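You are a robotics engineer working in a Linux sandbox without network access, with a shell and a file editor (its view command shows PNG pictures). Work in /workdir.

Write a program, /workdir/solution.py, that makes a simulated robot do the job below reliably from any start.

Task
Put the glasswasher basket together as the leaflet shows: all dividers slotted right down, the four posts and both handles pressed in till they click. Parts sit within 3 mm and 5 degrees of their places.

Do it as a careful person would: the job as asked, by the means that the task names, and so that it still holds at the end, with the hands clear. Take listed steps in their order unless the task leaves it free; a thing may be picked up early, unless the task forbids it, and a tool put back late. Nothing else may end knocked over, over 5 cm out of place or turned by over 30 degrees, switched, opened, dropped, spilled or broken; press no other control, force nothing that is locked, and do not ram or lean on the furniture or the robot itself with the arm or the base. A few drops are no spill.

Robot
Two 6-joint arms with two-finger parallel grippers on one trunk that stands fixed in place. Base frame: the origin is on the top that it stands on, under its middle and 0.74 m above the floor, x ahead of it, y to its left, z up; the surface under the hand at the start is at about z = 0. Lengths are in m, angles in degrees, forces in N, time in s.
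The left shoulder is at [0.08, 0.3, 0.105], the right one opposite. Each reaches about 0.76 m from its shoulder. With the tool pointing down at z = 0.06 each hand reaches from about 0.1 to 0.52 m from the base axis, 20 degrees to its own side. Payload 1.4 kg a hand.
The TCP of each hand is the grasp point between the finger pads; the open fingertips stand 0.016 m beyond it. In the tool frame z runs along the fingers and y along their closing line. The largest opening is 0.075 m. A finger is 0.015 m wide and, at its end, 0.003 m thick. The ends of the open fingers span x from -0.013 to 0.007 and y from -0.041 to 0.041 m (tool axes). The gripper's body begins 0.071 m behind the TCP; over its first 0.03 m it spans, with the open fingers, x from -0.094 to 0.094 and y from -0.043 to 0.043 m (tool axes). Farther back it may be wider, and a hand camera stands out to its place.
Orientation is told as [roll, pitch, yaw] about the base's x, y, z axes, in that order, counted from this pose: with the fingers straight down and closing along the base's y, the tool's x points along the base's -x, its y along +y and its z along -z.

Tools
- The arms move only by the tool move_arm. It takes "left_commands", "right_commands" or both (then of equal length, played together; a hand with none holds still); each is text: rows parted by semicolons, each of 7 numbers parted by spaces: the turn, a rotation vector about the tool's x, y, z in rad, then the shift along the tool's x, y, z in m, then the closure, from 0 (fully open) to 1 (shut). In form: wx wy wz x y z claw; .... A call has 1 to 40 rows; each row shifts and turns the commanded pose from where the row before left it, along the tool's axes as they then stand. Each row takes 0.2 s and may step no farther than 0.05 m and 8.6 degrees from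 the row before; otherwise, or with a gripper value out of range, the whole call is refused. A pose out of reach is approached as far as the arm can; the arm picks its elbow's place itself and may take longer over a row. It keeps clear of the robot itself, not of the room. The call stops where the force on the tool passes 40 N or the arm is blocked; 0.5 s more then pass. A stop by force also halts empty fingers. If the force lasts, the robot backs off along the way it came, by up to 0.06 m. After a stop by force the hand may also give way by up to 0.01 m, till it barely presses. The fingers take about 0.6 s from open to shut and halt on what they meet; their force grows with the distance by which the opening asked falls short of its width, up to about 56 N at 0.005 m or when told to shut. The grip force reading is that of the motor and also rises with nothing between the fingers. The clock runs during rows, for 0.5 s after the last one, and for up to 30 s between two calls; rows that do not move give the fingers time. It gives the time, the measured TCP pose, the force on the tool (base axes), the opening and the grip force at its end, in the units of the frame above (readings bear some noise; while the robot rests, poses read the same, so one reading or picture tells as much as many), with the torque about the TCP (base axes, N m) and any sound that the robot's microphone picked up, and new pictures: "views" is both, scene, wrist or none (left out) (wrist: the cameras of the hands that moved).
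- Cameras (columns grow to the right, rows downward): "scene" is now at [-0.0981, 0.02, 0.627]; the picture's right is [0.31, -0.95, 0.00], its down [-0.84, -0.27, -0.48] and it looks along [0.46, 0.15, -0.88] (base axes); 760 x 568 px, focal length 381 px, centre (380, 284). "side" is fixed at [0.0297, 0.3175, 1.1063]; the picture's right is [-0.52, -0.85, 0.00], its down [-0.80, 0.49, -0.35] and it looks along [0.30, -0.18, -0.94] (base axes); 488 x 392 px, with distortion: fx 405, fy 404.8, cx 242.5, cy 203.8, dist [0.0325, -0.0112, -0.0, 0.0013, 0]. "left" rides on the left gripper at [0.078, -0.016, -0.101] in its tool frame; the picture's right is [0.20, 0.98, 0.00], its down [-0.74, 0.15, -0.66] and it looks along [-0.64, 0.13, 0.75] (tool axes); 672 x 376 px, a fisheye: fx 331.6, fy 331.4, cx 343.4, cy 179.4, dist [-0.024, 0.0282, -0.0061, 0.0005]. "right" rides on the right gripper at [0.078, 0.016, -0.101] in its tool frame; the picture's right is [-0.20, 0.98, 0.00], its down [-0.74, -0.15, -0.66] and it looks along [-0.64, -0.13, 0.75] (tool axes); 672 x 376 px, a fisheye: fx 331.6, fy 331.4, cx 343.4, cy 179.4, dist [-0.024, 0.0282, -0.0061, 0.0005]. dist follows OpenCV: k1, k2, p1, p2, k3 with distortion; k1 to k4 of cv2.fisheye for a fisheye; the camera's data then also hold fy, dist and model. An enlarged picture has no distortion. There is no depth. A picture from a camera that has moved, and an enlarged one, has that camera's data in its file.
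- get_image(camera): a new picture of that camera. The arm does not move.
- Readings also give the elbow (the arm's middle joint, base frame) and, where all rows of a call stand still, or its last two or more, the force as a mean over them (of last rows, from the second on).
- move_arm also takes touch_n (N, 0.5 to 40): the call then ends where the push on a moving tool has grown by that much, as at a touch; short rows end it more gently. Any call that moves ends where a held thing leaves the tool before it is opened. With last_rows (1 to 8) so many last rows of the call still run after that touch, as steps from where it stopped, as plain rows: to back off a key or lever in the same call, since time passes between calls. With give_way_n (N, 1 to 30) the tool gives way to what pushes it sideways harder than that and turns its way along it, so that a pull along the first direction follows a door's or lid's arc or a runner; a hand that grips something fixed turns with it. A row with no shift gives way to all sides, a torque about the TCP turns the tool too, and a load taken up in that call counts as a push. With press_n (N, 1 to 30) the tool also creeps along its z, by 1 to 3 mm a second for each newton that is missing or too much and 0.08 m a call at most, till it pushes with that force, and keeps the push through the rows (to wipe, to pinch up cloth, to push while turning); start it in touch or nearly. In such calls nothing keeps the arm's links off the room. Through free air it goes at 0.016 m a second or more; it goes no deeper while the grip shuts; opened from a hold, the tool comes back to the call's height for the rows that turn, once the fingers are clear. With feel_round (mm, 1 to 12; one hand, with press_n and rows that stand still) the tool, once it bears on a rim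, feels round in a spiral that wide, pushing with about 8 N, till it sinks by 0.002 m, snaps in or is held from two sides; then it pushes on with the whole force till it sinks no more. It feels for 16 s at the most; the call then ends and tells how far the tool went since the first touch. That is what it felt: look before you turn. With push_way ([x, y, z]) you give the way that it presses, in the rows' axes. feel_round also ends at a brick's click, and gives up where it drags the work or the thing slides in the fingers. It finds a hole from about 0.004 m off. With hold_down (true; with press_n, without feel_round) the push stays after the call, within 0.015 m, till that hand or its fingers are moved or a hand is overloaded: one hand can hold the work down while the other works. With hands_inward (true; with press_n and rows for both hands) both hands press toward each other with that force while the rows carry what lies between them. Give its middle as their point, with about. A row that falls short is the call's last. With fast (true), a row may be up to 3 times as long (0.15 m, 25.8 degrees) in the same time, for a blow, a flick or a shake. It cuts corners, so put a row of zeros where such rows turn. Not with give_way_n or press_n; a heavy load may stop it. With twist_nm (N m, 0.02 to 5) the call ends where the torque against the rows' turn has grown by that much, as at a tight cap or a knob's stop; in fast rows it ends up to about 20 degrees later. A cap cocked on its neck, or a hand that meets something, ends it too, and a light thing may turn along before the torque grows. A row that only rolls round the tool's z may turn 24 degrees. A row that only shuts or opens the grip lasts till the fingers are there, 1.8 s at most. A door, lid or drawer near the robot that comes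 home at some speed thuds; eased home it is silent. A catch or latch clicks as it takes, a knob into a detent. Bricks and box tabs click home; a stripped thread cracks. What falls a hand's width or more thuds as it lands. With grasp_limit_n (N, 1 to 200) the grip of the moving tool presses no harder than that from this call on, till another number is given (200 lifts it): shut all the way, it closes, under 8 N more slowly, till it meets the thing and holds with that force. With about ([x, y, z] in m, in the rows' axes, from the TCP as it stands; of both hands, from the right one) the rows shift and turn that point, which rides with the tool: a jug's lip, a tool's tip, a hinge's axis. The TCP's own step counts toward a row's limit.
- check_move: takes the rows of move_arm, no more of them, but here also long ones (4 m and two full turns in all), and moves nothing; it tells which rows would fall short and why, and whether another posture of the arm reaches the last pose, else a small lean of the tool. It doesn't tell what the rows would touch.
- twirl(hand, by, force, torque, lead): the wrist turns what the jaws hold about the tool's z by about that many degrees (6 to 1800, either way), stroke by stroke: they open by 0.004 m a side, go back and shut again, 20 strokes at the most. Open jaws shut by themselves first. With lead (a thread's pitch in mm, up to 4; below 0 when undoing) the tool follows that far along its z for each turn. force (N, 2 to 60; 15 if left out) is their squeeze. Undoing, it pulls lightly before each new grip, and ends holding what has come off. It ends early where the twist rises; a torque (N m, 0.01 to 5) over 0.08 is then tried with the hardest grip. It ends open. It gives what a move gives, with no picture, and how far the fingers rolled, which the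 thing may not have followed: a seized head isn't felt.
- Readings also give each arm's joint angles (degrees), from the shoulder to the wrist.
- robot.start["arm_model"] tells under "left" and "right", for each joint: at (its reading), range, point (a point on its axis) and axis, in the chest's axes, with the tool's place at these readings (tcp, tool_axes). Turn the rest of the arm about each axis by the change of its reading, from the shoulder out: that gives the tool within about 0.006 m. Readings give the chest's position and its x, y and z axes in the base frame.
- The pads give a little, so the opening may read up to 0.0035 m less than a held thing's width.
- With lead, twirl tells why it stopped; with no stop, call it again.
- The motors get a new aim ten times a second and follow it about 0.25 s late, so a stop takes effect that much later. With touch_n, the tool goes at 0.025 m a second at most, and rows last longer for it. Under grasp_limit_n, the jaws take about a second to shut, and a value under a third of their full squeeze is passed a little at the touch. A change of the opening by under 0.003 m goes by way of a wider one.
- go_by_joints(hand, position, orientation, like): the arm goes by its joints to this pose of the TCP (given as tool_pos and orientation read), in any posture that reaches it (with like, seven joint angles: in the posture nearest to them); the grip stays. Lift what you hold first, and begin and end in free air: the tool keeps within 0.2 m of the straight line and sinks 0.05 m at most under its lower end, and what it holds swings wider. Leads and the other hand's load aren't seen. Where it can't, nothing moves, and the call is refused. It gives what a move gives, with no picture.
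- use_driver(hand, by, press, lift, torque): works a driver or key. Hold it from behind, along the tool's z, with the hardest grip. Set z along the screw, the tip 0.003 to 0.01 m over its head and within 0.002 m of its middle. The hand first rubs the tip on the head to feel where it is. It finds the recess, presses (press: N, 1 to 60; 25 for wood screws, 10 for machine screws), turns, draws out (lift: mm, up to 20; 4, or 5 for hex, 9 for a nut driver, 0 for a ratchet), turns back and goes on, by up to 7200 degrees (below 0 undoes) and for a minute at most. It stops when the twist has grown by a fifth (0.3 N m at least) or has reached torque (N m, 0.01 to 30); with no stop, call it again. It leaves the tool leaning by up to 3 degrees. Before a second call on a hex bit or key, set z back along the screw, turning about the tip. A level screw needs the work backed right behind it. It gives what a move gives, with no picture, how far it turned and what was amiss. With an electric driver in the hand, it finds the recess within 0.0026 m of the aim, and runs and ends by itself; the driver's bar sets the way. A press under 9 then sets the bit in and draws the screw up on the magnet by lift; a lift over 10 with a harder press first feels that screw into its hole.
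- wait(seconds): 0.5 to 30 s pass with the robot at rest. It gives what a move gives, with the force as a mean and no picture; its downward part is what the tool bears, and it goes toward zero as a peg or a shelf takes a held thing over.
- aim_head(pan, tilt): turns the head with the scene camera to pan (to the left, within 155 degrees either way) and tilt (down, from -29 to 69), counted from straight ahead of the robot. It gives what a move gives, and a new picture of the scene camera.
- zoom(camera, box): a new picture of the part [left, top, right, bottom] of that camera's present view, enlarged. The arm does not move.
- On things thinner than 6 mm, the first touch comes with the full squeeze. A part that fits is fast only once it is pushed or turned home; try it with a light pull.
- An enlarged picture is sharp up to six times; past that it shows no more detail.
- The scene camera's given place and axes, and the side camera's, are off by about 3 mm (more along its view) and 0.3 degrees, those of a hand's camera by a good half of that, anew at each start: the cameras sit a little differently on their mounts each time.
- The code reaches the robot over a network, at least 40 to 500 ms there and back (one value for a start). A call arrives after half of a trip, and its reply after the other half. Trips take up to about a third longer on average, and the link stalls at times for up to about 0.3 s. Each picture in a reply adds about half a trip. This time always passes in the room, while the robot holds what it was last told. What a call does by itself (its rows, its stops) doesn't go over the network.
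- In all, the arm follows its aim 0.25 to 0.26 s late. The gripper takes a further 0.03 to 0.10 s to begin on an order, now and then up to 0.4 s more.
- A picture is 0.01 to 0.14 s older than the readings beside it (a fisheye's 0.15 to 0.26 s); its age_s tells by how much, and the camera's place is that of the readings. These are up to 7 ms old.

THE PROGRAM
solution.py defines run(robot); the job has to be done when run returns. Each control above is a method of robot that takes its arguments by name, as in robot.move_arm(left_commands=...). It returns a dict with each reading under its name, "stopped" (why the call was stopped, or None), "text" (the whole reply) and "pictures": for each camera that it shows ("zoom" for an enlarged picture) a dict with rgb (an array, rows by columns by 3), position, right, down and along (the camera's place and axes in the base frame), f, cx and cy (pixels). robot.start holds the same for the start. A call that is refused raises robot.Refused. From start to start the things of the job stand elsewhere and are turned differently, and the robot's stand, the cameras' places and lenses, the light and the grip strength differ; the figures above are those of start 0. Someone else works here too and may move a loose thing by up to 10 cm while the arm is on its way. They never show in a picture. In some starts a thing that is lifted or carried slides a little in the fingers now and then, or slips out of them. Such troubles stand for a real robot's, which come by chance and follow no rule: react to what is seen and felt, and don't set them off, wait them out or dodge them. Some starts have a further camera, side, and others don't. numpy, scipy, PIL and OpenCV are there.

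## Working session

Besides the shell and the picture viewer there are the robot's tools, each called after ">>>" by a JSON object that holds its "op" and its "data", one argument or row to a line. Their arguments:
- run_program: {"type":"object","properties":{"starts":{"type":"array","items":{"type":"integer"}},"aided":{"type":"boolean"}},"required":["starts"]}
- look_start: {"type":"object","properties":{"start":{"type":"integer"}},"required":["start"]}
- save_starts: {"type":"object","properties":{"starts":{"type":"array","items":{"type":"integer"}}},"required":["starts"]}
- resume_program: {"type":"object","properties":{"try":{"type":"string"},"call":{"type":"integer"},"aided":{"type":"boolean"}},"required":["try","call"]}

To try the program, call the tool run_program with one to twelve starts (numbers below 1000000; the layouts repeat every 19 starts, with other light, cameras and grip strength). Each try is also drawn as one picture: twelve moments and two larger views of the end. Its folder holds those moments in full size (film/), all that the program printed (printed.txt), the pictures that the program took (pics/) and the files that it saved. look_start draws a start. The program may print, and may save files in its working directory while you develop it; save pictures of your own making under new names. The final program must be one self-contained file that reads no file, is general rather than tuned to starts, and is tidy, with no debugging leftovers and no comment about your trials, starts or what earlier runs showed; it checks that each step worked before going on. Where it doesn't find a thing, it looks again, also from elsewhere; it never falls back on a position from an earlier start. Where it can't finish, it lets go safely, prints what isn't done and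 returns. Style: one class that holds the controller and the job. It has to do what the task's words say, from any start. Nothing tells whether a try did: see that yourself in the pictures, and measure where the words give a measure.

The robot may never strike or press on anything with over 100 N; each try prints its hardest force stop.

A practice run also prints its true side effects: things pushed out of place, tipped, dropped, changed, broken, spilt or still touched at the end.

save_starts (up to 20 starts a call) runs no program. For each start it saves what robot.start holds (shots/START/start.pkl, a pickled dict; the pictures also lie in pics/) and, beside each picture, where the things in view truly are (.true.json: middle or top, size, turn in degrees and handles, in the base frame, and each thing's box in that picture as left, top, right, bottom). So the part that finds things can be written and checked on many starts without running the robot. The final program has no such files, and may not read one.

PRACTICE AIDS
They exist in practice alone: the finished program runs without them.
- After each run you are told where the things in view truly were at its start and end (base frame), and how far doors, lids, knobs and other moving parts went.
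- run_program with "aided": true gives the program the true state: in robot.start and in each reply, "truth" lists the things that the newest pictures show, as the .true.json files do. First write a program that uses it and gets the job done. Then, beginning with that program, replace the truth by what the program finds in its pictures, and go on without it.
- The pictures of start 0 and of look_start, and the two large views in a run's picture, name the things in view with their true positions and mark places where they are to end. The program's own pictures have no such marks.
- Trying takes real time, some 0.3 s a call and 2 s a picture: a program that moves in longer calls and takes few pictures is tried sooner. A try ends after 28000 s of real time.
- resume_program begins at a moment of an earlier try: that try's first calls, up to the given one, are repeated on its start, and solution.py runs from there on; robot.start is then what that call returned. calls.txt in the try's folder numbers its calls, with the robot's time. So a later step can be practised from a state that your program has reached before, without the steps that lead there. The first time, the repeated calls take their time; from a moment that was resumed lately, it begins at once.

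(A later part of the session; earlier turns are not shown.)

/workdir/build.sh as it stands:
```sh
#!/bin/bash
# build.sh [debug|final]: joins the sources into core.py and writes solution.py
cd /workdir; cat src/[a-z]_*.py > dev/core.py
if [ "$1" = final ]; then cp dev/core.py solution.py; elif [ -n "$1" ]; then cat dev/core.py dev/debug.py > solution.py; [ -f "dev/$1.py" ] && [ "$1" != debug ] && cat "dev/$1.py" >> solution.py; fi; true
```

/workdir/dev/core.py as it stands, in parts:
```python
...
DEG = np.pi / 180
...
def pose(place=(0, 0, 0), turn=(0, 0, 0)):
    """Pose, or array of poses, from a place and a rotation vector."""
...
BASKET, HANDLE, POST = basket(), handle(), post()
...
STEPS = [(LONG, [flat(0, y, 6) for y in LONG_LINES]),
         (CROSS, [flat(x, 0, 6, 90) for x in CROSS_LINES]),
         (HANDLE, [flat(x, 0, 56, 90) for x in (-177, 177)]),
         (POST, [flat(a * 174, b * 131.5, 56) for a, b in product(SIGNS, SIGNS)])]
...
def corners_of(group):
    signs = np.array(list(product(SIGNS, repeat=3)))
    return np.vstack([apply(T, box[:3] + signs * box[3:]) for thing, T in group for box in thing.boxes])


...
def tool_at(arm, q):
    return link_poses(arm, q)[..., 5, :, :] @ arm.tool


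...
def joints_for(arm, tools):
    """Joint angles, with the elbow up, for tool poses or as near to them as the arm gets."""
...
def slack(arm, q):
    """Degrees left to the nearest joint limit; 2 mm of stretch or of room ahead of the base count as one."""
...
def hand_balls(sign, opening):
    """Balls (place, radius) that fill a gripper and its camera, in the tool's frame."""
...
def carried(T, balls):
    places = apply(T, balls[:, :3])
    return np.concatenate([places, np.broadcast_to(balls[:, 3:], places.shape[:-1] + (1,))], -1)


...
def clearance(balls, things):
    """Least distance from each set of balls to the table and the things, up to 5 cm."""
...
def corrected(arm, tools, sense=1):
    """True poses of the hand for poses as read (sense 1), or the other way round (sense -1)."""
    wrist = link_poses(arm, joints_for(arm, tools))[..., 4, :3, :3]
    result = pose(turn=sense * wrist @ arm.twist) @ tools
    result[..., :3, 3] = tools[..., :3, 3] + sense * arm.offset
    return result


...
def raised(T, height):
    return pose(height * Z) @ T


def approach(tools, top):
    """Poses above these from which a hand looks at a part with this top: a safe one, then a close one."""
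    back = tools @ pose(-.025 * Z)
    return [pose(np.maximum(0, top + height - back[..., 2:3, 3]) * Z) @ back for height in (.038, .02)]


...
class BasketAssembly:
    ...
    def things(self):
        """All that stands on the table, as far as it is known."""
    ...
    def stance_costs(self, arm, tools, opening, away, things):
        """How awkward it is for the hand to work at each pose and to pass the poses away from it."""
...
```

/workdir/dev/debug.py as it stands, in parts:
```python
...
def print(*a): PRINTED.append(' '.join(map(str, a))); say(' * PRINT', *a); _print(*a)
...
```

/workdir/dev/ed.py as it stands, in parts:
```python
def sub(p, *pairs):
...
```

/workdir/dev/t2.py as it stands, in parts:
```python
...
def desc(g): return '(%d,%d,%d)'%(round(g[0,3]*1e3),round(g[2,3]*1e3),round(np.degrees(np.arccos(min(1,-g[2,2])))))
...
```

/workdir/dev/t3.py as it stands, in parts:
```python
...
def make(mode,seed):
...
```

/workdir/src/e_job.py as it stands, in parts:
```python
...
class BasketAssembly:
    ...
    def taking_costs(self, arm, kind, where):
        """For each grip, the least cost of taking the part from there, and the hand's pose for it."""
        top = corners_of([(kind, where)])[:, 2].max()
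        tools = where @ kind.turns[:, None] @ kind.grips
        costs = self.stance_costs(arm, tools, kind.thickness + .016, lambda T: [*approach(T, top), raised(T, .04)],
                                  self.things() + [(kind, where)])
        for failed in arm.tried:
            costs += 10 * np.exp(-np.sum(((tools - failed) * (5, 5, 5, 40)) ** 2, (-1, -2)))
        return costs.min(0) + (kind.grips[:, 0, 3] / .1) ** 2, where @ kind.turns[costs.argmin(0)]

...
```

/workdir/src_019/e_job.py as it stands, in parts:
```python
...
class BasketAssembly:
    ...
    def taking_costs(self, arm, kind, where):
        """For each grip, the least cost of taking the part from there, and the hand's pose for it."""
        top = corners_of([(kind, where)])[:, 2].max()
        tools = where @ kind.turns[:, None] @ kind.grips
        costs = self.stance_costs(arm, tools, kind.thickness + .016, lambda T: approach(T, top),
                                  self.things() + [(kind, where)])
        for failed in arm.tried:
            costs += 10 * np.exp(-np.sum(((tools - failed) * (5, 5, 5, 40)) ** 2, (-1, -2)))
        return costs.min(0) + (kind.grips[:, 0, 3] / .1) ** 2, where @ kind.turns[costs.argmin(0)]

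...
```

```bash
cd /workdir/dev; cat > g3.py <<'E'
from t3 import *
import core
for seed in (3,8,2,5):
    s,job=make('16',seed); arm=job.arms[0]
    print(seed,[ (np.round(a.twist/DEG,1),np.round(a.offset*1e3)) for a in job.arms][0])
    for kind,places in STEPS[:2]:
        job.seated+=[(kind,p) for p in places]
    pan=job.pans[0]; pan.parts=[(k,T) for k,T in pan.parts if k is HANDLE][1:]
    for k,T in pan.parts:
        where=pan.pose@T; top = corners_of([(k, where)])[:, 2].max(); tools = where @ k.turns[:, None] @ k.grips
        for name,f in (('old',lambda T: approach(T,top)),('new',lambda T:[*approach(T,top),raised(T,.04)]),('none',lambda T:[T])):
            c=job.stance_costs(arm,tools,k.thickness+.016,f,job.things()+[(k,where)]).min(0)
            print('  ',where[:3,3],name,'%.1f'%c.min(),desc(k.grips[c.argmin()]),np.isfinite(c).sum())
        tool=tools[:,-2]
        for T in tool:
          st=np.array([T,*approach(T,top),raised(T,.04)]); tg=corrected(arm,st,-1); q=joints_for(arm,tg)
          print('    short',np.linalg.norm((tool_at(arm,q)-tg)[:,:3,3],axis=1)*1e3,'slack',slack(arm,q),'clear',clearance(carried(st,hand_balls(1,.03)),job.things()+[(k,where)])*1e3)
E
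OMP_NUM_THREADS=1 python g3.py; cd ..; grep -h "hand \[" runs/02[4-7]*/log.txt | python -c "
import sys,re,numpy as np
A=np.array([[float(x) for x in re.findall(r'-?\d+\.?\d*',l)] for l in sys.stdin if len(re.findall(r'-?\d+\.?\d*',l))==6]); print(len(A),A.mean(0),A.std(0),np.abs(A).max(0))"
```

```text
3 (array([ 3.5, -4.3,  0.7]), array([-2., -2., -1.]))
   [0.753 0.341 0.006] old 43.6 (-66,68,65) 1
   [0.753 0.341 0.006] new inf (-56,63,0) 0
   [0.753 0.341 0.006] none 43.2 (-66,68,65) 1
    short [ 7.018  7.114  1.384 18.931] slack [0. 0. 0. 0.] clear [ 3.346 30.431 18.439 30.212]
    short [276.667 297.391 295.303 281.235] slack [0. 0. 0. 0.] clear [ 8.    30.431 18.439 30.212]
8 (array([-3. , -2.3, -2.3]), array([-1., -9., -1.]))
   [0.753 0.341 0.006] old 11.9 (-66,68,65) 4
   [0.753 0.341 0.006] new 37.0 (-66,68,65) 2
   [0.753 0.341 0.006] none 11.5 (-66,68,65) 5
    short [0.026 0.027 0.027 5.496] slack [3.302 3.066 5.973 0.   ] clear [ 3.346 30.431 18.439 30.212]
    short [274.778 295.425 293.305 279.423] slack [0. 0. 0. 0.] clear [ 8.    30.431 18.439 30.212]
2 (array([ 0.3, -0.9, -0.7]), array([-10.,   7.,   5.]))
   [0.753 0.341 0.006] old 9.5 (-66,68,65) 5
   [0.753 0.341 0.006] new 25.5 (-66,68,65) 2
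   [0.753 0.341 0.006] none 9.5 (-66,68,65) 5
    short [0.025 0.027 0.027 2.243] slack [4.388 5.112 7.783 0.   ] clear [ 3.346 30.431 18.439 30.212]
    short [278.737 299.396 297.53  282.791] slack [0. 0. 0. 0.] clear [ 8.    30.431 18.439 30.212]
5 (array([-1.4, -2.3, -0.4]), array([2., 5., 0.]))
   [0.753 0.341 0.006] old 5.9 (-66,68,65) 7
   [0.753 0.341 0.006] new 16.7 (-66,68,65) 3
   [0.753 0.341 0.006] none 5.9 (-66,68,65) 7
    short [0.026 0.028 0.028 0.026] slack [6.902 6.967 9.853 0.928] clear [ 3.346 30.431 18.439 30.212]
    short [271.921 292.734 290.616 276.57 ] slack [0. 0. 0. 0.] clear [ 8.    30.431 18.439 30.212]
3337 [-0.33031465  0.55634102  0.38051244 -1.3660953   1.0335421  -2.03619119] [1.29645615 1.8601381  2.09160275 4.50316937 6.1086028  4.76085766] [ 4.17  6.48  6.47 21.09 24.16 20.88]
```

```bash
cd /workdir && python - <<'E'
import sys; sys.path.insert(0,'/workdir/dev')
from ed import sub
sub('src/e_job.py', "lambda T: [*approach(T, top), raised(T, .04)],\n", "lambda T: approach(T, top),\n")
E
./build.sh debug; cd dev; time OMP_NUM_THREADS=1 python t3.py 16 0 16 v; OMP_NUM_THREADS=1 python t3.py same 0 19
```

```text
0 16 B(0.35,0.13,-142) H(0.65,0.35) P(0.18,-0.17) []
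1 16 B(0.35,0.13,-142) H(0.65,0.35) P(0.18,-0.17) []
2 16 B(0.35,0.13,-142) H(0.65,0.35) P(0.18,-0.17) ['handl l(-66,68,65) 18.6']
3 16 B(0.35,0.13,-142) H(0.65,0.35) P(0.18,-0.17) ['long  l(-55,53,40) 26.9', 'handl l(-66,68,65) 52.8']
4 16 B(0.35,0.13,-142) H(0.65,0.35) P(0.18,-0.17) []
5 16 B(0.35,0.13,-142) H(0.65,0.35) P(0.18,-0.17) ['cross l(-65,53,20) 31.7']
6 16 B(0.35,0.13,-142) H(0.65,0.35) P(0.18,-0.17) []
7 16 B(0.35,0.13,-142) H(0.65,0.35) P(0.18,-0.17) []
8 16 B(0.35,0.13,-142) H(0.65,0.35) P(0.18,-0.17) ['long  l(-55,53,40) 18.8', 'handl l(-66,68,65) 21.1']
9 16 B(0.35,0.13,-142) H(0.65,0.35) P(0.18,-0.17) []
10 16 B(0.35,0.13,-142) H(0.65,0.35) P(0.18,-0.17) []
11 16 B(0.35,0.13,-142) H(0.65,0.35) P(0.18,-0.17) []
12 16 B(0.35,0.13,-142) H(0.65,0.35) P(0.18,-0.17) []
13 16 B(0.35,0.13,-142) H(0.65,0.35) P(0.18,-0.17) ['long  l(-55,53,40) 37.7 R', 'cross r(65,53,45) 35.4', 'handl l(-66,68,65) 41.4']
14 16 B(0.35,0.13,-142) H(0.65,0.35) P(0.18,-0.17) ['handl l(-66,68,65) 31.2']
15 16 B(0.35,0.13,-142) H(0.65,0.35) P(0.18,-0.17) ['cross l(-18,53,40) 20.9']
failed 0 of 16
failed 0 of 19
real	1m55.547s
user	3m29.097s
sys	0m15.788s
```

```bash
cd /workdir && cat src/a_geometry.py && ./build.sh final && python -m pyflakes solution.py 2>&1 | head; awk 'length>120' solution.py | wc -l; wc solution.py
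```

```text
"""Puts the glasswasher basket together: long dividers, cross dividers, handles, posts.

Things are found by their colour and measured by fitting the edges of their known shapes to
pictures.  The same fits tell where each hand truly is, which its readings do not.  A part
that no single arm can both fetch and fit is first stood in a place that both reach.  Poses are 4 x 4
matrices in metres; the drawings of the shapes are in millimetres.
"""
import re
from contextlib import suppress
from functools import reduce
from itertools import product
from types import SimpleNamespace as Record

import cv2
import numpy as np
from scipy.optimize import linear_sum_assignment
from scipy.spatial.transform import Rotation

MM = 1e-3
DEG = np.pi / 180
X, Y, Z = np.eye(3)
SIGNS = (-1, 1)


# ---------------------------------------------------------------- poses

def unit(v):
    return v / (np.linalg.norm(v, axis=-1, keepdims=True) + 1e-12)


def dot(a, b):
    return (a * b).sum(-1)


def pose(place=(0, 0, 0), turn=(0, 0, 0)):
    """Pose, or array of poses, from a place and a rotation vector."""
    place, turn = np.broadcast_arrays(np.array(place, float), np.array(turn, float))
    T = np.zeros(place.shape[:-1] + (4, 4))
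    rotations = Rotation.from_rotvec(turn.reshape(-1, 3).copy()).as_matrix()
    T[..., :3, :3] = rotations.reshape(place.shape + (3,))
    T[..., :3, 3] = place
    T[..., 3, 3] = 1
    return T


def turn_of(T):
    return Rotation.from_matrix(T[..., :3, :3]).as_rotvec()


def frame(place, axes):
    return pose(place, Rotation.from_matrix(np.transpose(axes)).as_rotvec())


def apply(T, points):
    return np.asarray(points) @ np.swapaxes(T[..., :3, :3], -1, -2) + (
        T[:3, 3] if T.ndim == 2 else T[..., None, :3, 3])


def flat(x, y, z=0, yaw=0):
    return pose(np.multiply((x, y, z), MM), yaw * DEG * Z)


def between(A, B, step, angle=6 * DEG):
    """Poses on the straight way from A to B, without A."""
    shift, turn = (inv(A) @ B)[:3, 3], turn_of(inv(A) @ B)
    count = int(max(np.linalg.norm(shift) / step, np.linalg.norm(turn) / angle)) + 1
    share = np.arange(1, count + 1)[:, None] / count
    return list(A @ pose(share * shift, share * turn))


inv = np.linalg.inv
HAND_DOWN = pose(turn=np.pi * Y)
python3.13: No module named pyflakes
1
 1458  9253 74356 solution.py
```

```bash
cd /workdir && ./build.sh debug && rm -rf src_020 && cp -r src src_020 && cat brief.sh dev/margins.py && df -h /workdir | tail -1
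```

```text
#!/bin/bash
# brief.sh log : only plans, notes and poor fits
awk '/^ *fit/{split($0,a,"q="); if (a[2]+0<'${Q:-0.7}') print; next} /^ *(\*|plan)|^(recover|cpu|RuntimeError|[A-Za-z]*Error)|heard|stop/{print}' $1 | sed -E 's/ +/ /g; s/\[ /[/g; s/ \]/]/g; s/ cpu [0-9.]+//' | cut -c1-${W:-150}
import sys,glob,re,collections,numpy as np
E=collections.defaultdict(list); low=[]; insp=[]; sett=collections.Counter(); F=[]
for f in sorted(sum((glob.glob('/workdir/runs/%s*/log.txt'%a) for a in sys.argv[1:]),[])):
    L=open(f).readlines(); kind=None; run=f.split('/')[-2]
    for i,l in enumerate(L):
        if l.startswith('fetch'): kind=l.split()[2]
        if l.startswith('enter'):
            n=0
            for x in L[i+1:]:
                if re.match(r'[a-z]',x): break
                n+=x.startswith(' * align')
            E[kind].append(n)
            if n>=7: print('long entry',run,kind,n,l.split()[1])
        m=re.match(r'   fit (\d+) (\S+).* q=(\S+) (\[.*?\]) (\[.*?\])',l)
        if m and float(m[3])<.68 and i>25: low.append((run[4:],m[1],m[2],m[3],m[4],m[5],L[i+1].split()[0]))
        m=re.match(r' \* align inspect (.*) \d (\[\[.*)',l)
        if m: insp.append((np.abs(eval(m[2])).max(),run,m[1]))
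        m=re.match(r'  #(\d+) .* F (\[.*?\])',l)
        if m: F.append((round(float(np.linalg.norm(eval(m[2]))),1),run,m[1]))
for k in E: print(k,sorted(collections.Counter(E[k]).items()))
for x in low: print(*x)
print(sorted(insp)[-4:]); print(sorted(F)[-5:])
/dev/vda        252G   13G   69G  16% /
```

>>> {"op": "run_program", "data": {
  "starts": [5716,5735,5754,5773,5700,5709,5707,5703,5711,5702,5705,5718]
}}

```text
start 5716: the program ran to its end; ended at 844 s after 446 calls; force stops 0; side effects: none; picture: runs/028_start5716/film.png
truly, at the start (base frame, m): glasswasher basket middle [0.355, 0.132, 0.036], turned -142.0 degrees; long divider middle [0.643, 0.336, 0.034], turned -37.0 degrees; long divider middle [0.613, 0.296, 0.034], turned -37.0 degrees; cross divider middle [0.205, -0.097, 0.034], turned -139.0 degrees; cross divider middle [0.171, -0.126, 0.034], turned -139.0 degrees; cross divider middle [0.136, -0.155, 0.034], turned -139.0 degrees; cross divider middle [0.102, -0.185, 0.034], turned -139.0 degrees; stacking post middle [0.324, -0.236, 0.052], turned -139.0 degrees; stacking post middle [0.289, -0.265, 0.052], turned -139.0 degrees; stacking post middle [0.255, -0.294, 0.052], turned -139.0 degrees; stacking post middle [0.221, -0.324, 0.052], turned -139.0 degrees; basket handle middle [0.617, 0.443, 0.039], turned -127.0 degrees; basket handle middle [0.753, 0.341, 0.039], turned -127.0 degrees; basket post pan middle [0.181, -0.173, 0.012], turned -139.0 degrees; basket handle pan middle [0.652, 0.348, 0.012], turned -127.0 degrees; glasswasher basket leaflet middle [0.586, -0.09, 0.133], turned -134.0 degrees
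truly, at the end (base frame, m): glasswasher basket middle [0.354, 0.133, 0.036], turned -142.0 degrees; long divider middle [0.329, 0.166, 0.036], turned 38.0 degrees; long divider middle [0.381, 0.099, 0.036], turned 38.0 degrees; cross divider middle [0.275, 0.069, 0.036], turned -142.0 degrees; cross divider middle [0.381, 0.153, 0.036], turned -142.0 degrees; cross divider middle [0.434, 0.196, 0.036], turned -142.0 degrees; cross divider middle [0.328, 0.112, 0.036], turned -142.0 degrees; stacking post middle [0.41, 0.344, 0.102], turned -37.0 degrees; stacking post middle [0.299, -0.078, 0.102], turned -67.0 degrees; stacking post middle [0.572, 0.137, 0.102], turned -127.0 degrees; stacking post middle [0.136, 0.128, 0.102], turned -37.0 degrees; basket handle middle [0.493, 0.242, 0.089], turned -141.0 degrees; basket handle middle [0.215, 0.023, 0.089], turned -142.0 degrees
seated 12

start 5735: the program ran to its end; ended at 917 s after 511 calls; force stops 0; side effects: none; picture: runs/028_start5735/film.png
truly, at the start (base frame, m): glasswasher basket middle [0.355, 0.132, 0.036], turned -142.0 degrees; long divider middle [0.643, 0.336, 0.034], turned -37.0 degrees; long divider middle [0.613, 0.296, 0.034], turned -37.0 degrees; cross divider middle [0.205, -0.097, 0.034], turned -139.0 degrees; cross divider middle [0.171, -0.126, 0.034], turned -139.0 degrees; cross divider middle [0.136, -0.155, 0.034], turned -139.0 degrees; cross divider middle [0.102, -0.185, 0.034], turned -139.0 degrees; stacking post middle [0.324, -0.236, 0.052], turned -139.0 degrees; stacking post middle [0.289, -0.265, 0.052], turned -139.0 degrees; stacking post middle [0.255, -0.294, 0.052], turned -139.0 degrees; stacking post middle [0.221, -0.324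, 0.052], turned -139.0 degrees; basket handle middle [0.617, 0.443, 0.039], turned -127.0 degrees; basket handle middle [0.753, 0.341, 0.039], turned -127.0 degrees; basket post pan middle [0.181, -0.173, 0.012], turned -139.0 degrees; basket handle pan middle [0.652, 0.348, 0.012], turned -127.0 degrees; glasswasher basket leaflet middle [0.586, -0.09, 0.133], turned -134.0 degrees
truly, at the end (base frame, m): glasswasher basket middle [0.355, 0.131, 0.036], turned -141.0 degrees; long divider middle [0.382, 0.097, 0.036], turned 39.0 degrees; long divider middle [0.329, 0.163, 0.036], turned 39.0 degrees; cross divider middle [0.328, 0.109, 0.036], turned -141.0 degrees; cross divider middle [0.275, 0.067, 0.036], turned -141.0 degrees; cross divider middle [0.434, 0.194, 0.036], turned -141.0 degrees; cross divider middle [0.382, 0.152, 0.036], turned -141.0 degrees; stacking post middle [0.409, 0.342, 0.102], turned -51.0 degrees; stacking post middle [0.137, 0.124, 0.102], turned -126.0 degrees; stacking post middle [0.573, 0.137, 0.102], turned -66.0 degrees; stacking post middle [0.301, -0.081, 0.102], turned -67.0 degrees; basket handle middle [0.493, 0.241, 0.089], turned -141.0 degrees; basket handle middle [0.217, 0.02, 0.089], turned -141.0 degrees
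Setback: the handle is not right down
seated 12

start 5754: the program ran to its end; ended at 763 s after 474 calls; force stops 0; side effects: none; picture: runs/028_start5754/film.png
truly, at the start (base frame, m): glasswasher basket middle [0.355, 0.132, 0.036], turned -142.0 degrees; long divider middle [0.643, 0.336, 0.034], turned -37.0 degrees; long divider middle [0.613, 0.296, 0.034], turned -37.0 degrees; cross divider middle [0.205, -0.097, 0.034], turned -139.0 degrees; cross divider middle [0.171, -0.126, 0.034], turned -139.0 degrees; cross divider middle [0.136, -0.155, 0.034], turned -139.0 degrees; cross divider middle [0.102, -0.185, 0.034], turned -139.0 degrees; stacking post middle [0.324, -0.236, 0.052], turned -139.0 degrees; stacking post middle [0.289, -0.265, 0.052], turned -139.0 degrees; stacking post middle [0.255, -0.294, 0.052], turned -139.0 degrees; stacking post middle [0.221, -0.324, 0.052], turned -139.0 degrees; basket handle middle [0.617, 0.443, 0.039], turned -127.0 degrees; basket handle middle [0.753, 0.341, 0.039], turned -127.0 degrees; basket post pan middle [0.181, -0.173, 0.012], turned -139.0 degrees; basket handle pan middle [0.652, 0.348, 0.012], turned -127.0 degrees; glasswasher basket leaflet middle [0.586, -0.09, 0.133], turned -134.0 degrees
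truly, at the end (base frame, m): glasswasher basket middle [0.355, 0.132, 0.036], turned -142.0 degrees; long divider middle [0.329, 0.164, 0.036], turned 38.0 degrees; long divider middle [0.381, 0.098, 0.036], turned 38.0 degrees; cross divider middle [0.435, 0.194, 0.036], turned -142.0 degrees; cross divider middle [0.328, 0.111, 0.036], turned -142.0 degrees; cross divider middle [0.382, 0.153, 0.036], turned -142.0 degrees; cross divider middle [0.275, 0.068, 0.036], turned -142.0 degrees; stacking post middle [0.41, 0.343, 0.102], turned -37.0 degrees; stacking post middle [0.573, 0.137, 0.102], turned -66.0 degrees; stacking post middle [0.137, 0.127, 0.102], turned -141.0 degrees; stacking post middle [0.3, -0.079, 0.102], turned -67.0 degrees; basket handle middle [0.494, 0.242, 0.089], turned -141.0 degrees; basket handle middle [0.216, 0.022, 0.089], turned -142.0 degrees
seated 12

start 5773: the program ran to its end; ended at 770 s after 455 calls; force stops 0; side effects: none; picture: runs/028_start5773/film.png
truly, at the start (base frame, m): glasswasher basket middle [0.355, 0.132, 0.036], turned -142.0 degrees; long divider middle [0.643, 0.336, 0.034], turned -37.0 degrees; long divider middle [0.613, 0.296, 0.034], turned -37.0 degrees; cross divider middle [0.205, -0.097, 0.034], turned -139.0 degrees; cross divider middle [0.171, -0.126, 0.034], turned -139.0 degrees; cross divider middle [0.136, -0.155, 0.034], turned -139.0 degrees; cross divider middle [0.102, -0.185, 0.034], turned -139.0 degrees; stacking post middle [0.324, -0.236, 0.052], turned -139.0 degrees; stacking post middle [0.289, -0.265, 0.052], turned -139.0 degrees; stacking post middle [0.255, -0.294, 0.052], turned -139.0 degrees; stacking post middle [0.221, -0.324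, 0.052], turned -139.0 degrees; basket handle middle [0.617, 0.443, 0.039], turned -127.0 degrees; basket handle middle [0.753, 0.341, 0.039], turned -127.0 degrees; basket post pan middle [0.181, -0.173, 0.012], turned -139.0 degrees; basket handle pan middle [0.652, 0.348, 0.012], turned -127.0 degrees; glasswasher basket leaflet middle [0.586, -0.09, 0.133], turned -134.0 degrees
truly, at the end (base frame, m): glasswasher basket middle [0.355, 0.133, 0.036], turned -142.0 degrees; long divider middle [0.329, 0.165, 0.036], turned 38.0 degrees; long divider middle [0.381, 0.099, 0.036], turned 38.0 degrees; cross divider middle [0.381, 0.153, 0.036], turned -142.0 degrees; cross divider middle [0.435, 0.195, 0.036], turned -142.0 degrees; cross divider middle [0.275, 0.069, 0.036], turned -142.0 degrees; cross divider middle [0.328, 0.112, 0.036], turned -142.0 degrees; stacking post middle [0.41, 0.344, 0.102], turned -52.0 degrees; stacking post middle [0.573, 0.137, 0.102], turned -66.0 degrees; stacking post middle [0.137, 0.128, 0.102], turned -126.0 degrees; stacking post middle [0.3, -0.078, 0.102], turned -67.0 degrees; basket handle middle [0.494, 0.242, 0.089], turned -142.0 degrees; basket handle middle [0.216, 0.023, 0.089], turned -142.0 degrees
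seated 12

start 5700: the program ran to its end; ended at 805 s after 482 calls; force stops 0; side effects: none; picture: runs/028_start5700/film.png
truly, at the start (base frame, m): glasswasher basket middle [0.302, 0.203, 0.036], turned -87.0 degrees; long divider middle [0.386, 0.543, 0.034], turned 10.0 degrees; long divider middle [0.395, 0.494, 0.034], turned 10.0 degrees; cross divider middle [0.318, -0.073, 0.034], turned -94.0 degrees; cross divider middle [0.315, -0.118, 0.034], turned -94.0 degrees; cross divider middle [0.312, -0.163, 0.034], turned -94.0 degrees; cross divider middle [0.309, -0.208, 0.034], turned -94.0 degrees; stacking post middle [0.501, -0.085, 0.052], turned -94.0 degrees; stacking post middle [0.498, -0.13, 0.052], turned -94.0 degrees; stacking post middle [0.495, -0.175, 0.052], turned -94.0 degrees; stacking post middle [0.492, -0.22, 0.052], turned -94.0 degrees; basket handle middle [0.291, 0.598, 0.039], turned -80.0 degrees; basket handle middle [0.459, 0.626, 0.039], turned -80.0 degrees; basket post pan middle [0.356, -0.143, 0.012], turned -94.0 degrees; glasswasher basket leaflet middle [0.605, 0.2, 0.133], turned -92.0 degrees; basket handle pan middle [0.384, 0.558, 0.012], turned -80.0 degrees
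truly, at the end (base frame, m): glasswasher basket middle [0.301, 0.203, 0.036], turned -87.0 degrees; long divider middle [0.26, 0.201, 0.036], turned -87.0 degrees; long divider middle [0.344, 0.205, 0.036], turned -87.0 degrees; cross divider middle [0.303, 0.169, 0.036], turned -87.0 degrees; cross divider middle [0.296, 0.304, 0.036], turned -87.0 degrees; cross divider middle [0.3, 0.236, 0.036], turned -87.0 degrees; cross divider middle [0.307, 0.102, 0.036], turned -87.0 degrees; stacking post middle [0.423, 0.384, 0.102], turned 3.0 degrees; stacking post middle [0.442, 0.037, 0.102], turned -71.0 degrees; stacking post middle [0.16, 0.369, 0.102], turned 4.0 degrees; stacking post middle [0.18, 0.022, 0.102], turned 3.0 degrees; basket handle middle [0.311, 0.026, 0.089], turned -87.0 degrees; basket handle middle [0.292, 0.38, 0.089], turned -87.0 degrees
seated 12

start 5709: the program ran to its end; ended at 794 s after 458 calls; force stops 0; side effects: none; picture: runs/028_start5709/film.png
truly, at the start (base frame, m): glasswasher basket middle [0.328, 0.215, 0.036], turned -87.0 degrees; long divider middle [0.353, 0.545, 0.034], turned 7.0 degrees; long divider middle [0.359, 0.495, 0.034], turned 7.0 degrees; cross divider middle [0.309, -0.063, 0.034], turned -91.0 degrees; cross divider middle [0.308, -0.108, 0.034], turned -91.0 degrees; cross divider middle [0.308, -0.153, 0.034], turned -91.0 degrees; cross divider middle [0.307, -0.198, 0.034], turned -91.0 degrees; stacking post middle [0.492, -0.065, 0.052], turned -91.0 degrees; stacking post middle [0.491, -0.11, 0.052], turned -91.0 degrees; stacking post middle [0.491, -0.155, 0.052], turned -91.0 degrees; stacking post middle [0.49, -0.2, 0.052], turned -91.0 degrees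; basket handle middle [0.26, 0.605, 0.039], turned -83.0 degrees; basket handle middle [0.429, 0.624, 0.039], turned -83.0 degrees; basket post pan middle [0.351, -0.131, 0.012], turned -91.0 degrees; glasswasher basket leaflet middle [0.616, 0.209, 0.133], turned -88.0 degrees; basket handle pan middle [0.351, 0.56, 0.012], turned -83.0 degrees
truly, at the end (base frame, m): glasswasher basket middle [0.328, 0.215, 0.036], turned -87.0 degrees; long divider middle [0.371, 0.217, 0.036], turned -87.0 degrees; long divider middle [0.287, 0.213, 0.036], turned -87.0 degrees; cross divider middle [0.331, 0.181, 0.036], turned -87.0 degrees; cross divider middle [0.326, 0.248, 0.036], turned -87.0 degrees; cross divider middle [0.323, 0.316, 0.036], turned -87.0 degrees; cross divider middle [0.334, 0.114, 0.036], turned -87.0 degrees; stacking post middle [0.187, 0.381, 0.102], turned 5.0 degrees; stacking post middle [0.45, 0.396, 0.102], turned 5.0 degrees; stacking post middle [0.207, 0.034, 0.102], turned -86.0 degrees; stacking post middle [0.469, 0.049, 0.102], turned -147.0 degrees; basket handle middle [0.318, 0.392, 0.089], turned -87.0 degrees; basket handle middle [0.338, 0.038, 0.089], turned -87.0 degrees
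seated 12

start 5707: the program ran to its end; ended at 680 s after 441 calls; force stops 0; side effects: none; picture: runs/028_start5707/film.png
truly, at the start (base frame, m): glasswasher basket middle [0.346, -0.092, 0.036], turned -90.0 degrees; long divider middle [0.394, 0.245, 0.034], turned -4.0 degrees; long divider middle [0.39, 0.195, 0.034], turned -4.0 degrees; cross divider middle [0.36, -0.374, 0.034], turned -92.0 degrees; cross divider middle [0.359, -0.419, 0.034], turned -92.0 degrees; cross divider middle [0.358, -0.464, 0.034], turned -92.0 degrees; cross divider middle [0.356, -0.509, 0.034], turned -92.0 degrees; stacking post middle [0.543, -0.379, 0.052], turned -92.0 degrees; stacking post middle [0.542, -0.424, 0.052], turned -92.0 degrees; stacking post middle [0.541, -0.469, 0.052], turned -92.0 degrees; stacking post middle [0.539, -0.514, 0.052], turned -92.0 degrees; basket handle middle [0.314, 0.321, 0.039], turned -94.0 degrees; basket handle middle [0.484, 0.308, 0.039], turned -94.0 degrees; basket handle pan middle [0.395, 0.26, 0.012], turned -94.0 degrees; basket post pan middle [0.401, -0.443, 0.012], turned -92.0 degrees; blue tape gun middle [0.264, 0.595, 0.029], turned 5.0 degrees
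truly, at the end (base frame, m): glasswasher basket middle [0.346, -0.092, 0.036], turned -90.0 degrees; long divider middle [0.304, -0.092, 0.036], turned -90.0 degrees; long divider middle [0.388, -0.092, 0.036], turned -90.0 degrees; cross divider middle [0.346, -0.058, 0.036], turned -90.0 degrees; cross divider middle [0.346, 0.009, 0.036], turned -90.0 degrees; cross divider middle [0.345, -0.193, 0.036], turned -90.0 degrees; cross divider middle [0.345, -0.126, 0.036], turned -90.0 degrees; stacking post middle [0.213, -0.265, 0.102], turned -46.0 degrees; stacking post middle [0.476, -0.267, 0.102], turned -91.0 degrees; stacking post middle [0.215, 0.083, 0.102], turned 75.0 degrees; stacking post middle [0.478, 0.081, 0.102], turned -15.0 degrees; basket handle middle [0.347, 0.085, 0.089], turned -90.0 degrees; basket handle middle [0.344, -0.269, 0.089], turned -90.0 degrees; basket handle pan middle [0.395, 0.261, 0.012], turned -94.0 degrees
seated 12

start 5703: the program ran to its end; ended at 735 s after 431 calls; force stops 0; side effects: none; picture: runs/028_start5703/film.png
truly, at the start (base frame, m): glasswasher basket middle [0.283, -0.006, 0.036], turned 171.0 degrees; long divider middle [0.355, 0.334, 0.034], turned -3.0 degrees; long divider middle [0.352, 0.284, 0.034], turned -3.0 degrees; cross divider middle [0.362, -0.273, 0.034], turned -95.0 degrees; cross divider middle [0.358, -0.318, 0.034], turned -95.0 degrees; cross divider middle [0.354, -0.363, 0.034], turned -95.0 degrees; cross divider middle [0.351, -0.408, 0.034], turned -95.0 degrees; stacking post middle [0.544, -0.288, 0.052], turned -95.0 degrees; stacking post middle [0.54, -0.333, 0.052], turned -95.0 degrees; stacking post middle [0.537, -0.378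, 0.052], turned -95.0 degrees; stacking post middle [0.533, -0.422, 0.052], turned -95.0 degrees; basket handle middle [0.273, 0.408, 0.039], turned -93.0 degrees; basket handle middle [0.443, 0.4, 0.039], turned -93.0 degrees; basket handle pan middle [0.355, 0.349, 0.012], turned -93.0 degrees; basket post pan middle [0.399, -0.344, 0.012], turned -95.0 degrees; glasswasher basket leaflet middle [0.616, 0.002, 0.133], turned -92.0 degrees
truly, at the end (base frame, m): glasswasher basket middle [0.283, -0.006, 0.036], turned 171.0 degrees; long divider middle [0.276, -0.048, 0.036], turned -9.0 degrees; long divider middle [0.289, 0.035, 0.036], turned -9.0 degrees; cross divider middle [0.25, -0.002, 0.036], turned -9.0 degrees; cross divider middle [0.183, 0.009, 0.036], turned -9.0 degrees; cross divider middle [0.317, -0.012, 0.036], turned -9.0 degrees; cross divider middle [0.383, -0.023, 0.036], turned -9.0 degrees; stacking post middle [0.434, -0.163, 0.102], turned -84.0 degrees; stacking post middle [0.091, -0.109, 0.102], turned 22.0 degrees; stacking post middle [0.131, 0.151, 0.102], turned 35.0 degrees; stacking post middle [0.475, 0.096, 0.102], turned -24.0 degrees; basket handle middle [0.458, -0.034, 0.089], turned 171.0 degrees; basket handle middle [0.108, 0.021, 0.089], turned 171.0 degrees
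seated 12

start 5711: the program ran to its end; ended at 816 s after 412 calls; force stops 0; side effects: none; picture: runs/028_start5711/film.png
truly, at the start (base frame, m): glasswasher basket middle [0.269, 0.034, 0.036], turned 6.0 degrees; long divider middle [0.363, 0.345, 0.034], turned -1.0 degrees; long divider middle [0.362, 0.295, 0.034], turned -1.0 degrees; cross divider middle [0.356, -0.277, 0.034], turned -92.0 degrees; cross divider middle [0.354, -0.322, 0.034], turned -92.0 degrees; cross divider middle [0.352, -0.367, 0.034], turned -92.0 degrees; cross divider middle [0.35, -0.412, 0.034], turned -92.0 degrees; stacking post middle [0.539, -0.285, 0.052], turned -92.0 degrees; stacking post middle [0.537, -0.33, 0.052], turned -92.0 degrees; stacking post middle [0.535, -0.375, 0.052], turned -92.0 degrees; stacking post middle [0.533, -0.42, 0.052], turned -92.0 degrees; basket handle middle [0.279, 0.416, 0.039], turned -91.0 degrees; basket handle middle [0.449, 0.414, 0.039], turned -91.0 degrees; basket handle pan middle [0.363, 0.36, 0.012], turned -91.0 degrees; basket post pan middle [0.396, -0.346, 0.012], turned -92.0 degrees; glasswasher basket leaflet middle [0.624, 0.015, 0.133], turned -91.0 degrees
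truly, at the end (base frame, m): glasswasher basket middle [0.269, 0.033, 0.036], turned 6.0 degrees; long divider middle [0.265, 0.075, 0.036], turned 6.0 degrees; long divider middle [0.273, -0.009, 0.036], turned 6.0 degrees; cross divider middle [0.37, 0.044, 0.036], turned 6.0 degrees; cross divider middle [0.303, 0.036, 0.036], turned 6.0 degrees; cross divider middle [0.168, 0.021, 0.036], turned 6.0 degrees; cross divider middle [0.236, 0.029, 0.036], turned 6.0 degrees; stacking post middle [0.082, 0.145, 0.102], turned -54.0 degrees; stacking post middle [0.11, -0.116, 0.102], turned 36.0 degrees; stacking post middle [0.456, -0.079, 0.102], turned -84.0 degrees; stacking post middle [0.428, 0.183, 0.102], turned -23.0 degrees; basket handle middle [0.093, 0.014, 0.089], turned -174.0 degrees; basket handle middle [0.445, 0.052, 0.089], turned -174.0 degrees
seated 12

start 5702: the program ran to its end; ended at 703 s after 429 calls; force stops 0; side effects: none; picture: runs/028_start5702/film.png
truly, at the start (base frame, m): glasswasher basket middle [0.311, -0.005, 0.036], turned -92.0 degrees; long divider middle [0.401, 0.347, 0.034], turned -7.0 degrees; long divider middle [0.395, 0.297, 0.034], turned -7.0 degrees; cross divider middle [0.33, -0.268, 0.034], turned -90.0 degrees; cross divider middle [0.33, -0.313, 0.034], turned -90.0 degrees; cross divider middle [0.33, -0.358, 0.034], turned -90.0 degrees; cross divider middle [0.33, -0.403, 0.034], turned -90.0 degrees; stacking post middle [0.513, -0.268, 0.052], turned -90.0 degrees; stacking post middle [0.513, -0.313, 0.052], turned -90.0 degrees; stacking post middle [0.513, -0.358, 0.052], turned -90.0 degrees; stacking post middle [0.513, -0.403, 0.052], turned -90.0 degrees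; basket handle middle [0.324, 0.426, 0.039], turned -97.0 degrees; basket handle middle [0.493, 0.407, 0.039], turned -97.0 degrees; basket post pan middle [0.373, -0.336, 0.012], turned -90.0 degrees; basket handle pan middle [0.403, 0.362, 0.012], turned -97.0 degrees; glasswasher basket leaflet middle [0.625, 0.012, 0.133], turned -90.0 degrees
truly, at the end (base frame, m): glasswasher basket middle [0.31, -0.006, 0.036], turned -93.0 degrees; long divider middle [0.268, -0.004, 0.036], turned -93.0 degrees; long divider middle [0.352, -0.008, 0.036], turned -93.0 degrees; cross divider middle [0.314, 0.096, 0.036], turned -92.0 degrees; cross divider middle [0.308, -0.039, 0.036], turned -93.0 degrees; cross divider middle [0.305, -0.107, 0.036], turned -93.0 degrees; cross divider middle [0.312, 0.028, 0.036], turned -93.0 degrees; stacking post middle [0.186, 0.174, 0.102], turned -2.0 degrees; stacking post middle [0.449, 0.162, 0.102], turned -4.0 degrees; stacking post middle [0.171, -0.174, 0.102], turned 56.0 degrees; stacking post middle [0.434, -0.185, 0.102], turned -92.0 degrees; basket handle middle [0.302, -0.183, 0.089], turned -93.0 degrees; basket handle middle [0.318, 0.171, 0.089], turned -93.0 degrees
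seated 12

start 5705: the program ran to its end; ended at 758 s after 432 calls; force stops 0; side effects: none; picture: runs/028_start5705/film.png
truly, at the start (base frame, m): glasswasher basket middle [0.351, 0.009, 0.036], turned -94.0 degrees; long divider middle [0.352, 0.338, 0.034], turned 1.0 degrees; long divider middle [0.352, 0.288, 0.034], turned 1.0 degrees; cross divider middle [0.307, -0.272, 0.034], turned -94.0 degrees; cross divider middle [0.304, -0.317, 0.034], turned -94.0 degrees; cross divider middle [0.302, -0.362, 0.034], turned -94.0 degrees; cross divider middle [0.299, -0.407, 0.034], turned -94.0 degrees; stacking post middle [0.49, -0.284, 0.052], turned -94.0 degrees; stacking post middle [0.487, -0.329, 0.052], turned -94.0 degrees; stacking post middle [0.484, -0.374, 0.052], turned -94.0 degrees; stacking post middle [0.481, -0.419, 0.052], turned -94.0 degrees; basket handle middle [0.266, 0.406, 0.039], turned -89.0 degrees; basket handle middle [0.436, 0.409, 0.039], turned -89.0 degrees; basket handle pan middle [0.351, 0.353, 0.012], turned -89.0 degrees; basket post pan middle [0.346, -0.342, 0.012], turned -94.0 degrees; glasswasher basket leaflet middle [0.627, 0.015, 0.133], turned -91.0 degrees
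truly, at the end (base frame, m): glasswasher basket middle [0.35, 0.009, 0.036], turned -94.0 degrees; long divider middle [0.392, 0.006, 0.036], turned -94.0 degrees; long divider middle [0.308, 0.012, 0.036], turned -94.0 degrees; cross divider middle [0.352, 0.043, 0.036], turned -94.0 degrees; cross divider middle [0.347, -0.025, 0.036], turned -94.0 degrees; cross divider middle [0.343, -0.092, 0.036], turned -94.0 degrees; cross divider middle [0.358, 0.11, 0.036], turned -94.0 degrees; stacking post middle [0.493, 0.173, 0.102], turned -21.0 degrees; stacking post middle [0.469, -0.174, 0.102], turned -94.0 degrees; stacking post middle [0.231, 0.192, 0.102], turned 71.0 degrees; stacking post middle [0.207, -0.156, 0.102], turned -94.0 degrees; basket handle middle [0.338, -0.168, 0.089], turned -94.0 degrees; basket handle middle [0.362, 0.185, 0.089], turned -94.0 degrees
seated 12

start 5718: the program ran to its end; ended at 686 s after 427 calls; force stops 0; side effects: none; picture: runs/028_start5718/film.png
truly, at the start (base frame, m): glasswasher basket middle [0.317, 0.108, 0.036], turned -84.0 degrees; long divider middle [0.389, 0.446, 0.034], turned 6.0 degrees; long divider middle [0.394, 0.396, 0.034], turned 6.0 degrees; cross divider middle [0.326, -0.179, 0.034], turned -93.0 degrees; cross divider middle [0.324, -0.224, 0.034], turned -93.0 degrees; cross divider middle [0.322, -0.269, 0.034], turned -93.0 degrees; cross divider middle [0.32, -0.313, 0.034], turned -93.0 degrees; stacking post middle [0.509, -0.187, 0.052], turned -93.0 degrees; stacking post middle [0.507, -0.232, 0.052], turned -93.0 degrees; stacking post middle [0.505, -0.277, 0.052], turned -93.0 degrees; stacking post middle [0.503, -0.322, 0.052], turned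 -93.0 degrees; basket handle middle [0.297, 0.508, 0.039], turned -84.0 degrees; basket handle middle [0.467, 0.524, 0.039], turned -84.0 degrees; basket post pan middle [0.366, -0.248, 0.012], turned -93.0 degrees; basket handle pan middle [0.387, 0.461, 0.012], turned -84.0 degrees; glasswasher basket leaflet middle [0.616, 0.102, 0.133], turned -90.0 degrees
truly, at the end (base frame, m): glasswasher basket middle [0.317, 0.107, 0.036], turned -84.0 degrees; long divider middle [0.274, 0.103, 0.036], turned -84.0 degrees; long divider middle [0.358, 0.111, 0.036], turned -84.0 degrees; cross divider middle [0.306, 0.207, 0.036], turned -84.0 degrees; cross divider middle [0.313, 0.141, 0.036], turned -84.0 degrees; cross divider middle [0.326, 0.006, 0.036], turned -84.0 degrees; cross divider middle [0.319, 0.073, 0.036], turned -84.0 degrees; stacking post middle [0.431, 0.293, 0.102], turned -128.0 degrees; stacking post middle [0.203, -0.079, 0.102], turned -161.0 degrees; stacking post middle [0.465, -0.054, 0.102], turned -84.0 degrees; stacking post middle [0.169, 0.267, 0.102], turned -9.0 degrees; basket handle middle [0.299, 0.283, 0.089], turned -84.0 degrees; basket handle middle [0.334, -0.069, 0.089], turned -85.0 degrees
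seated 12
```

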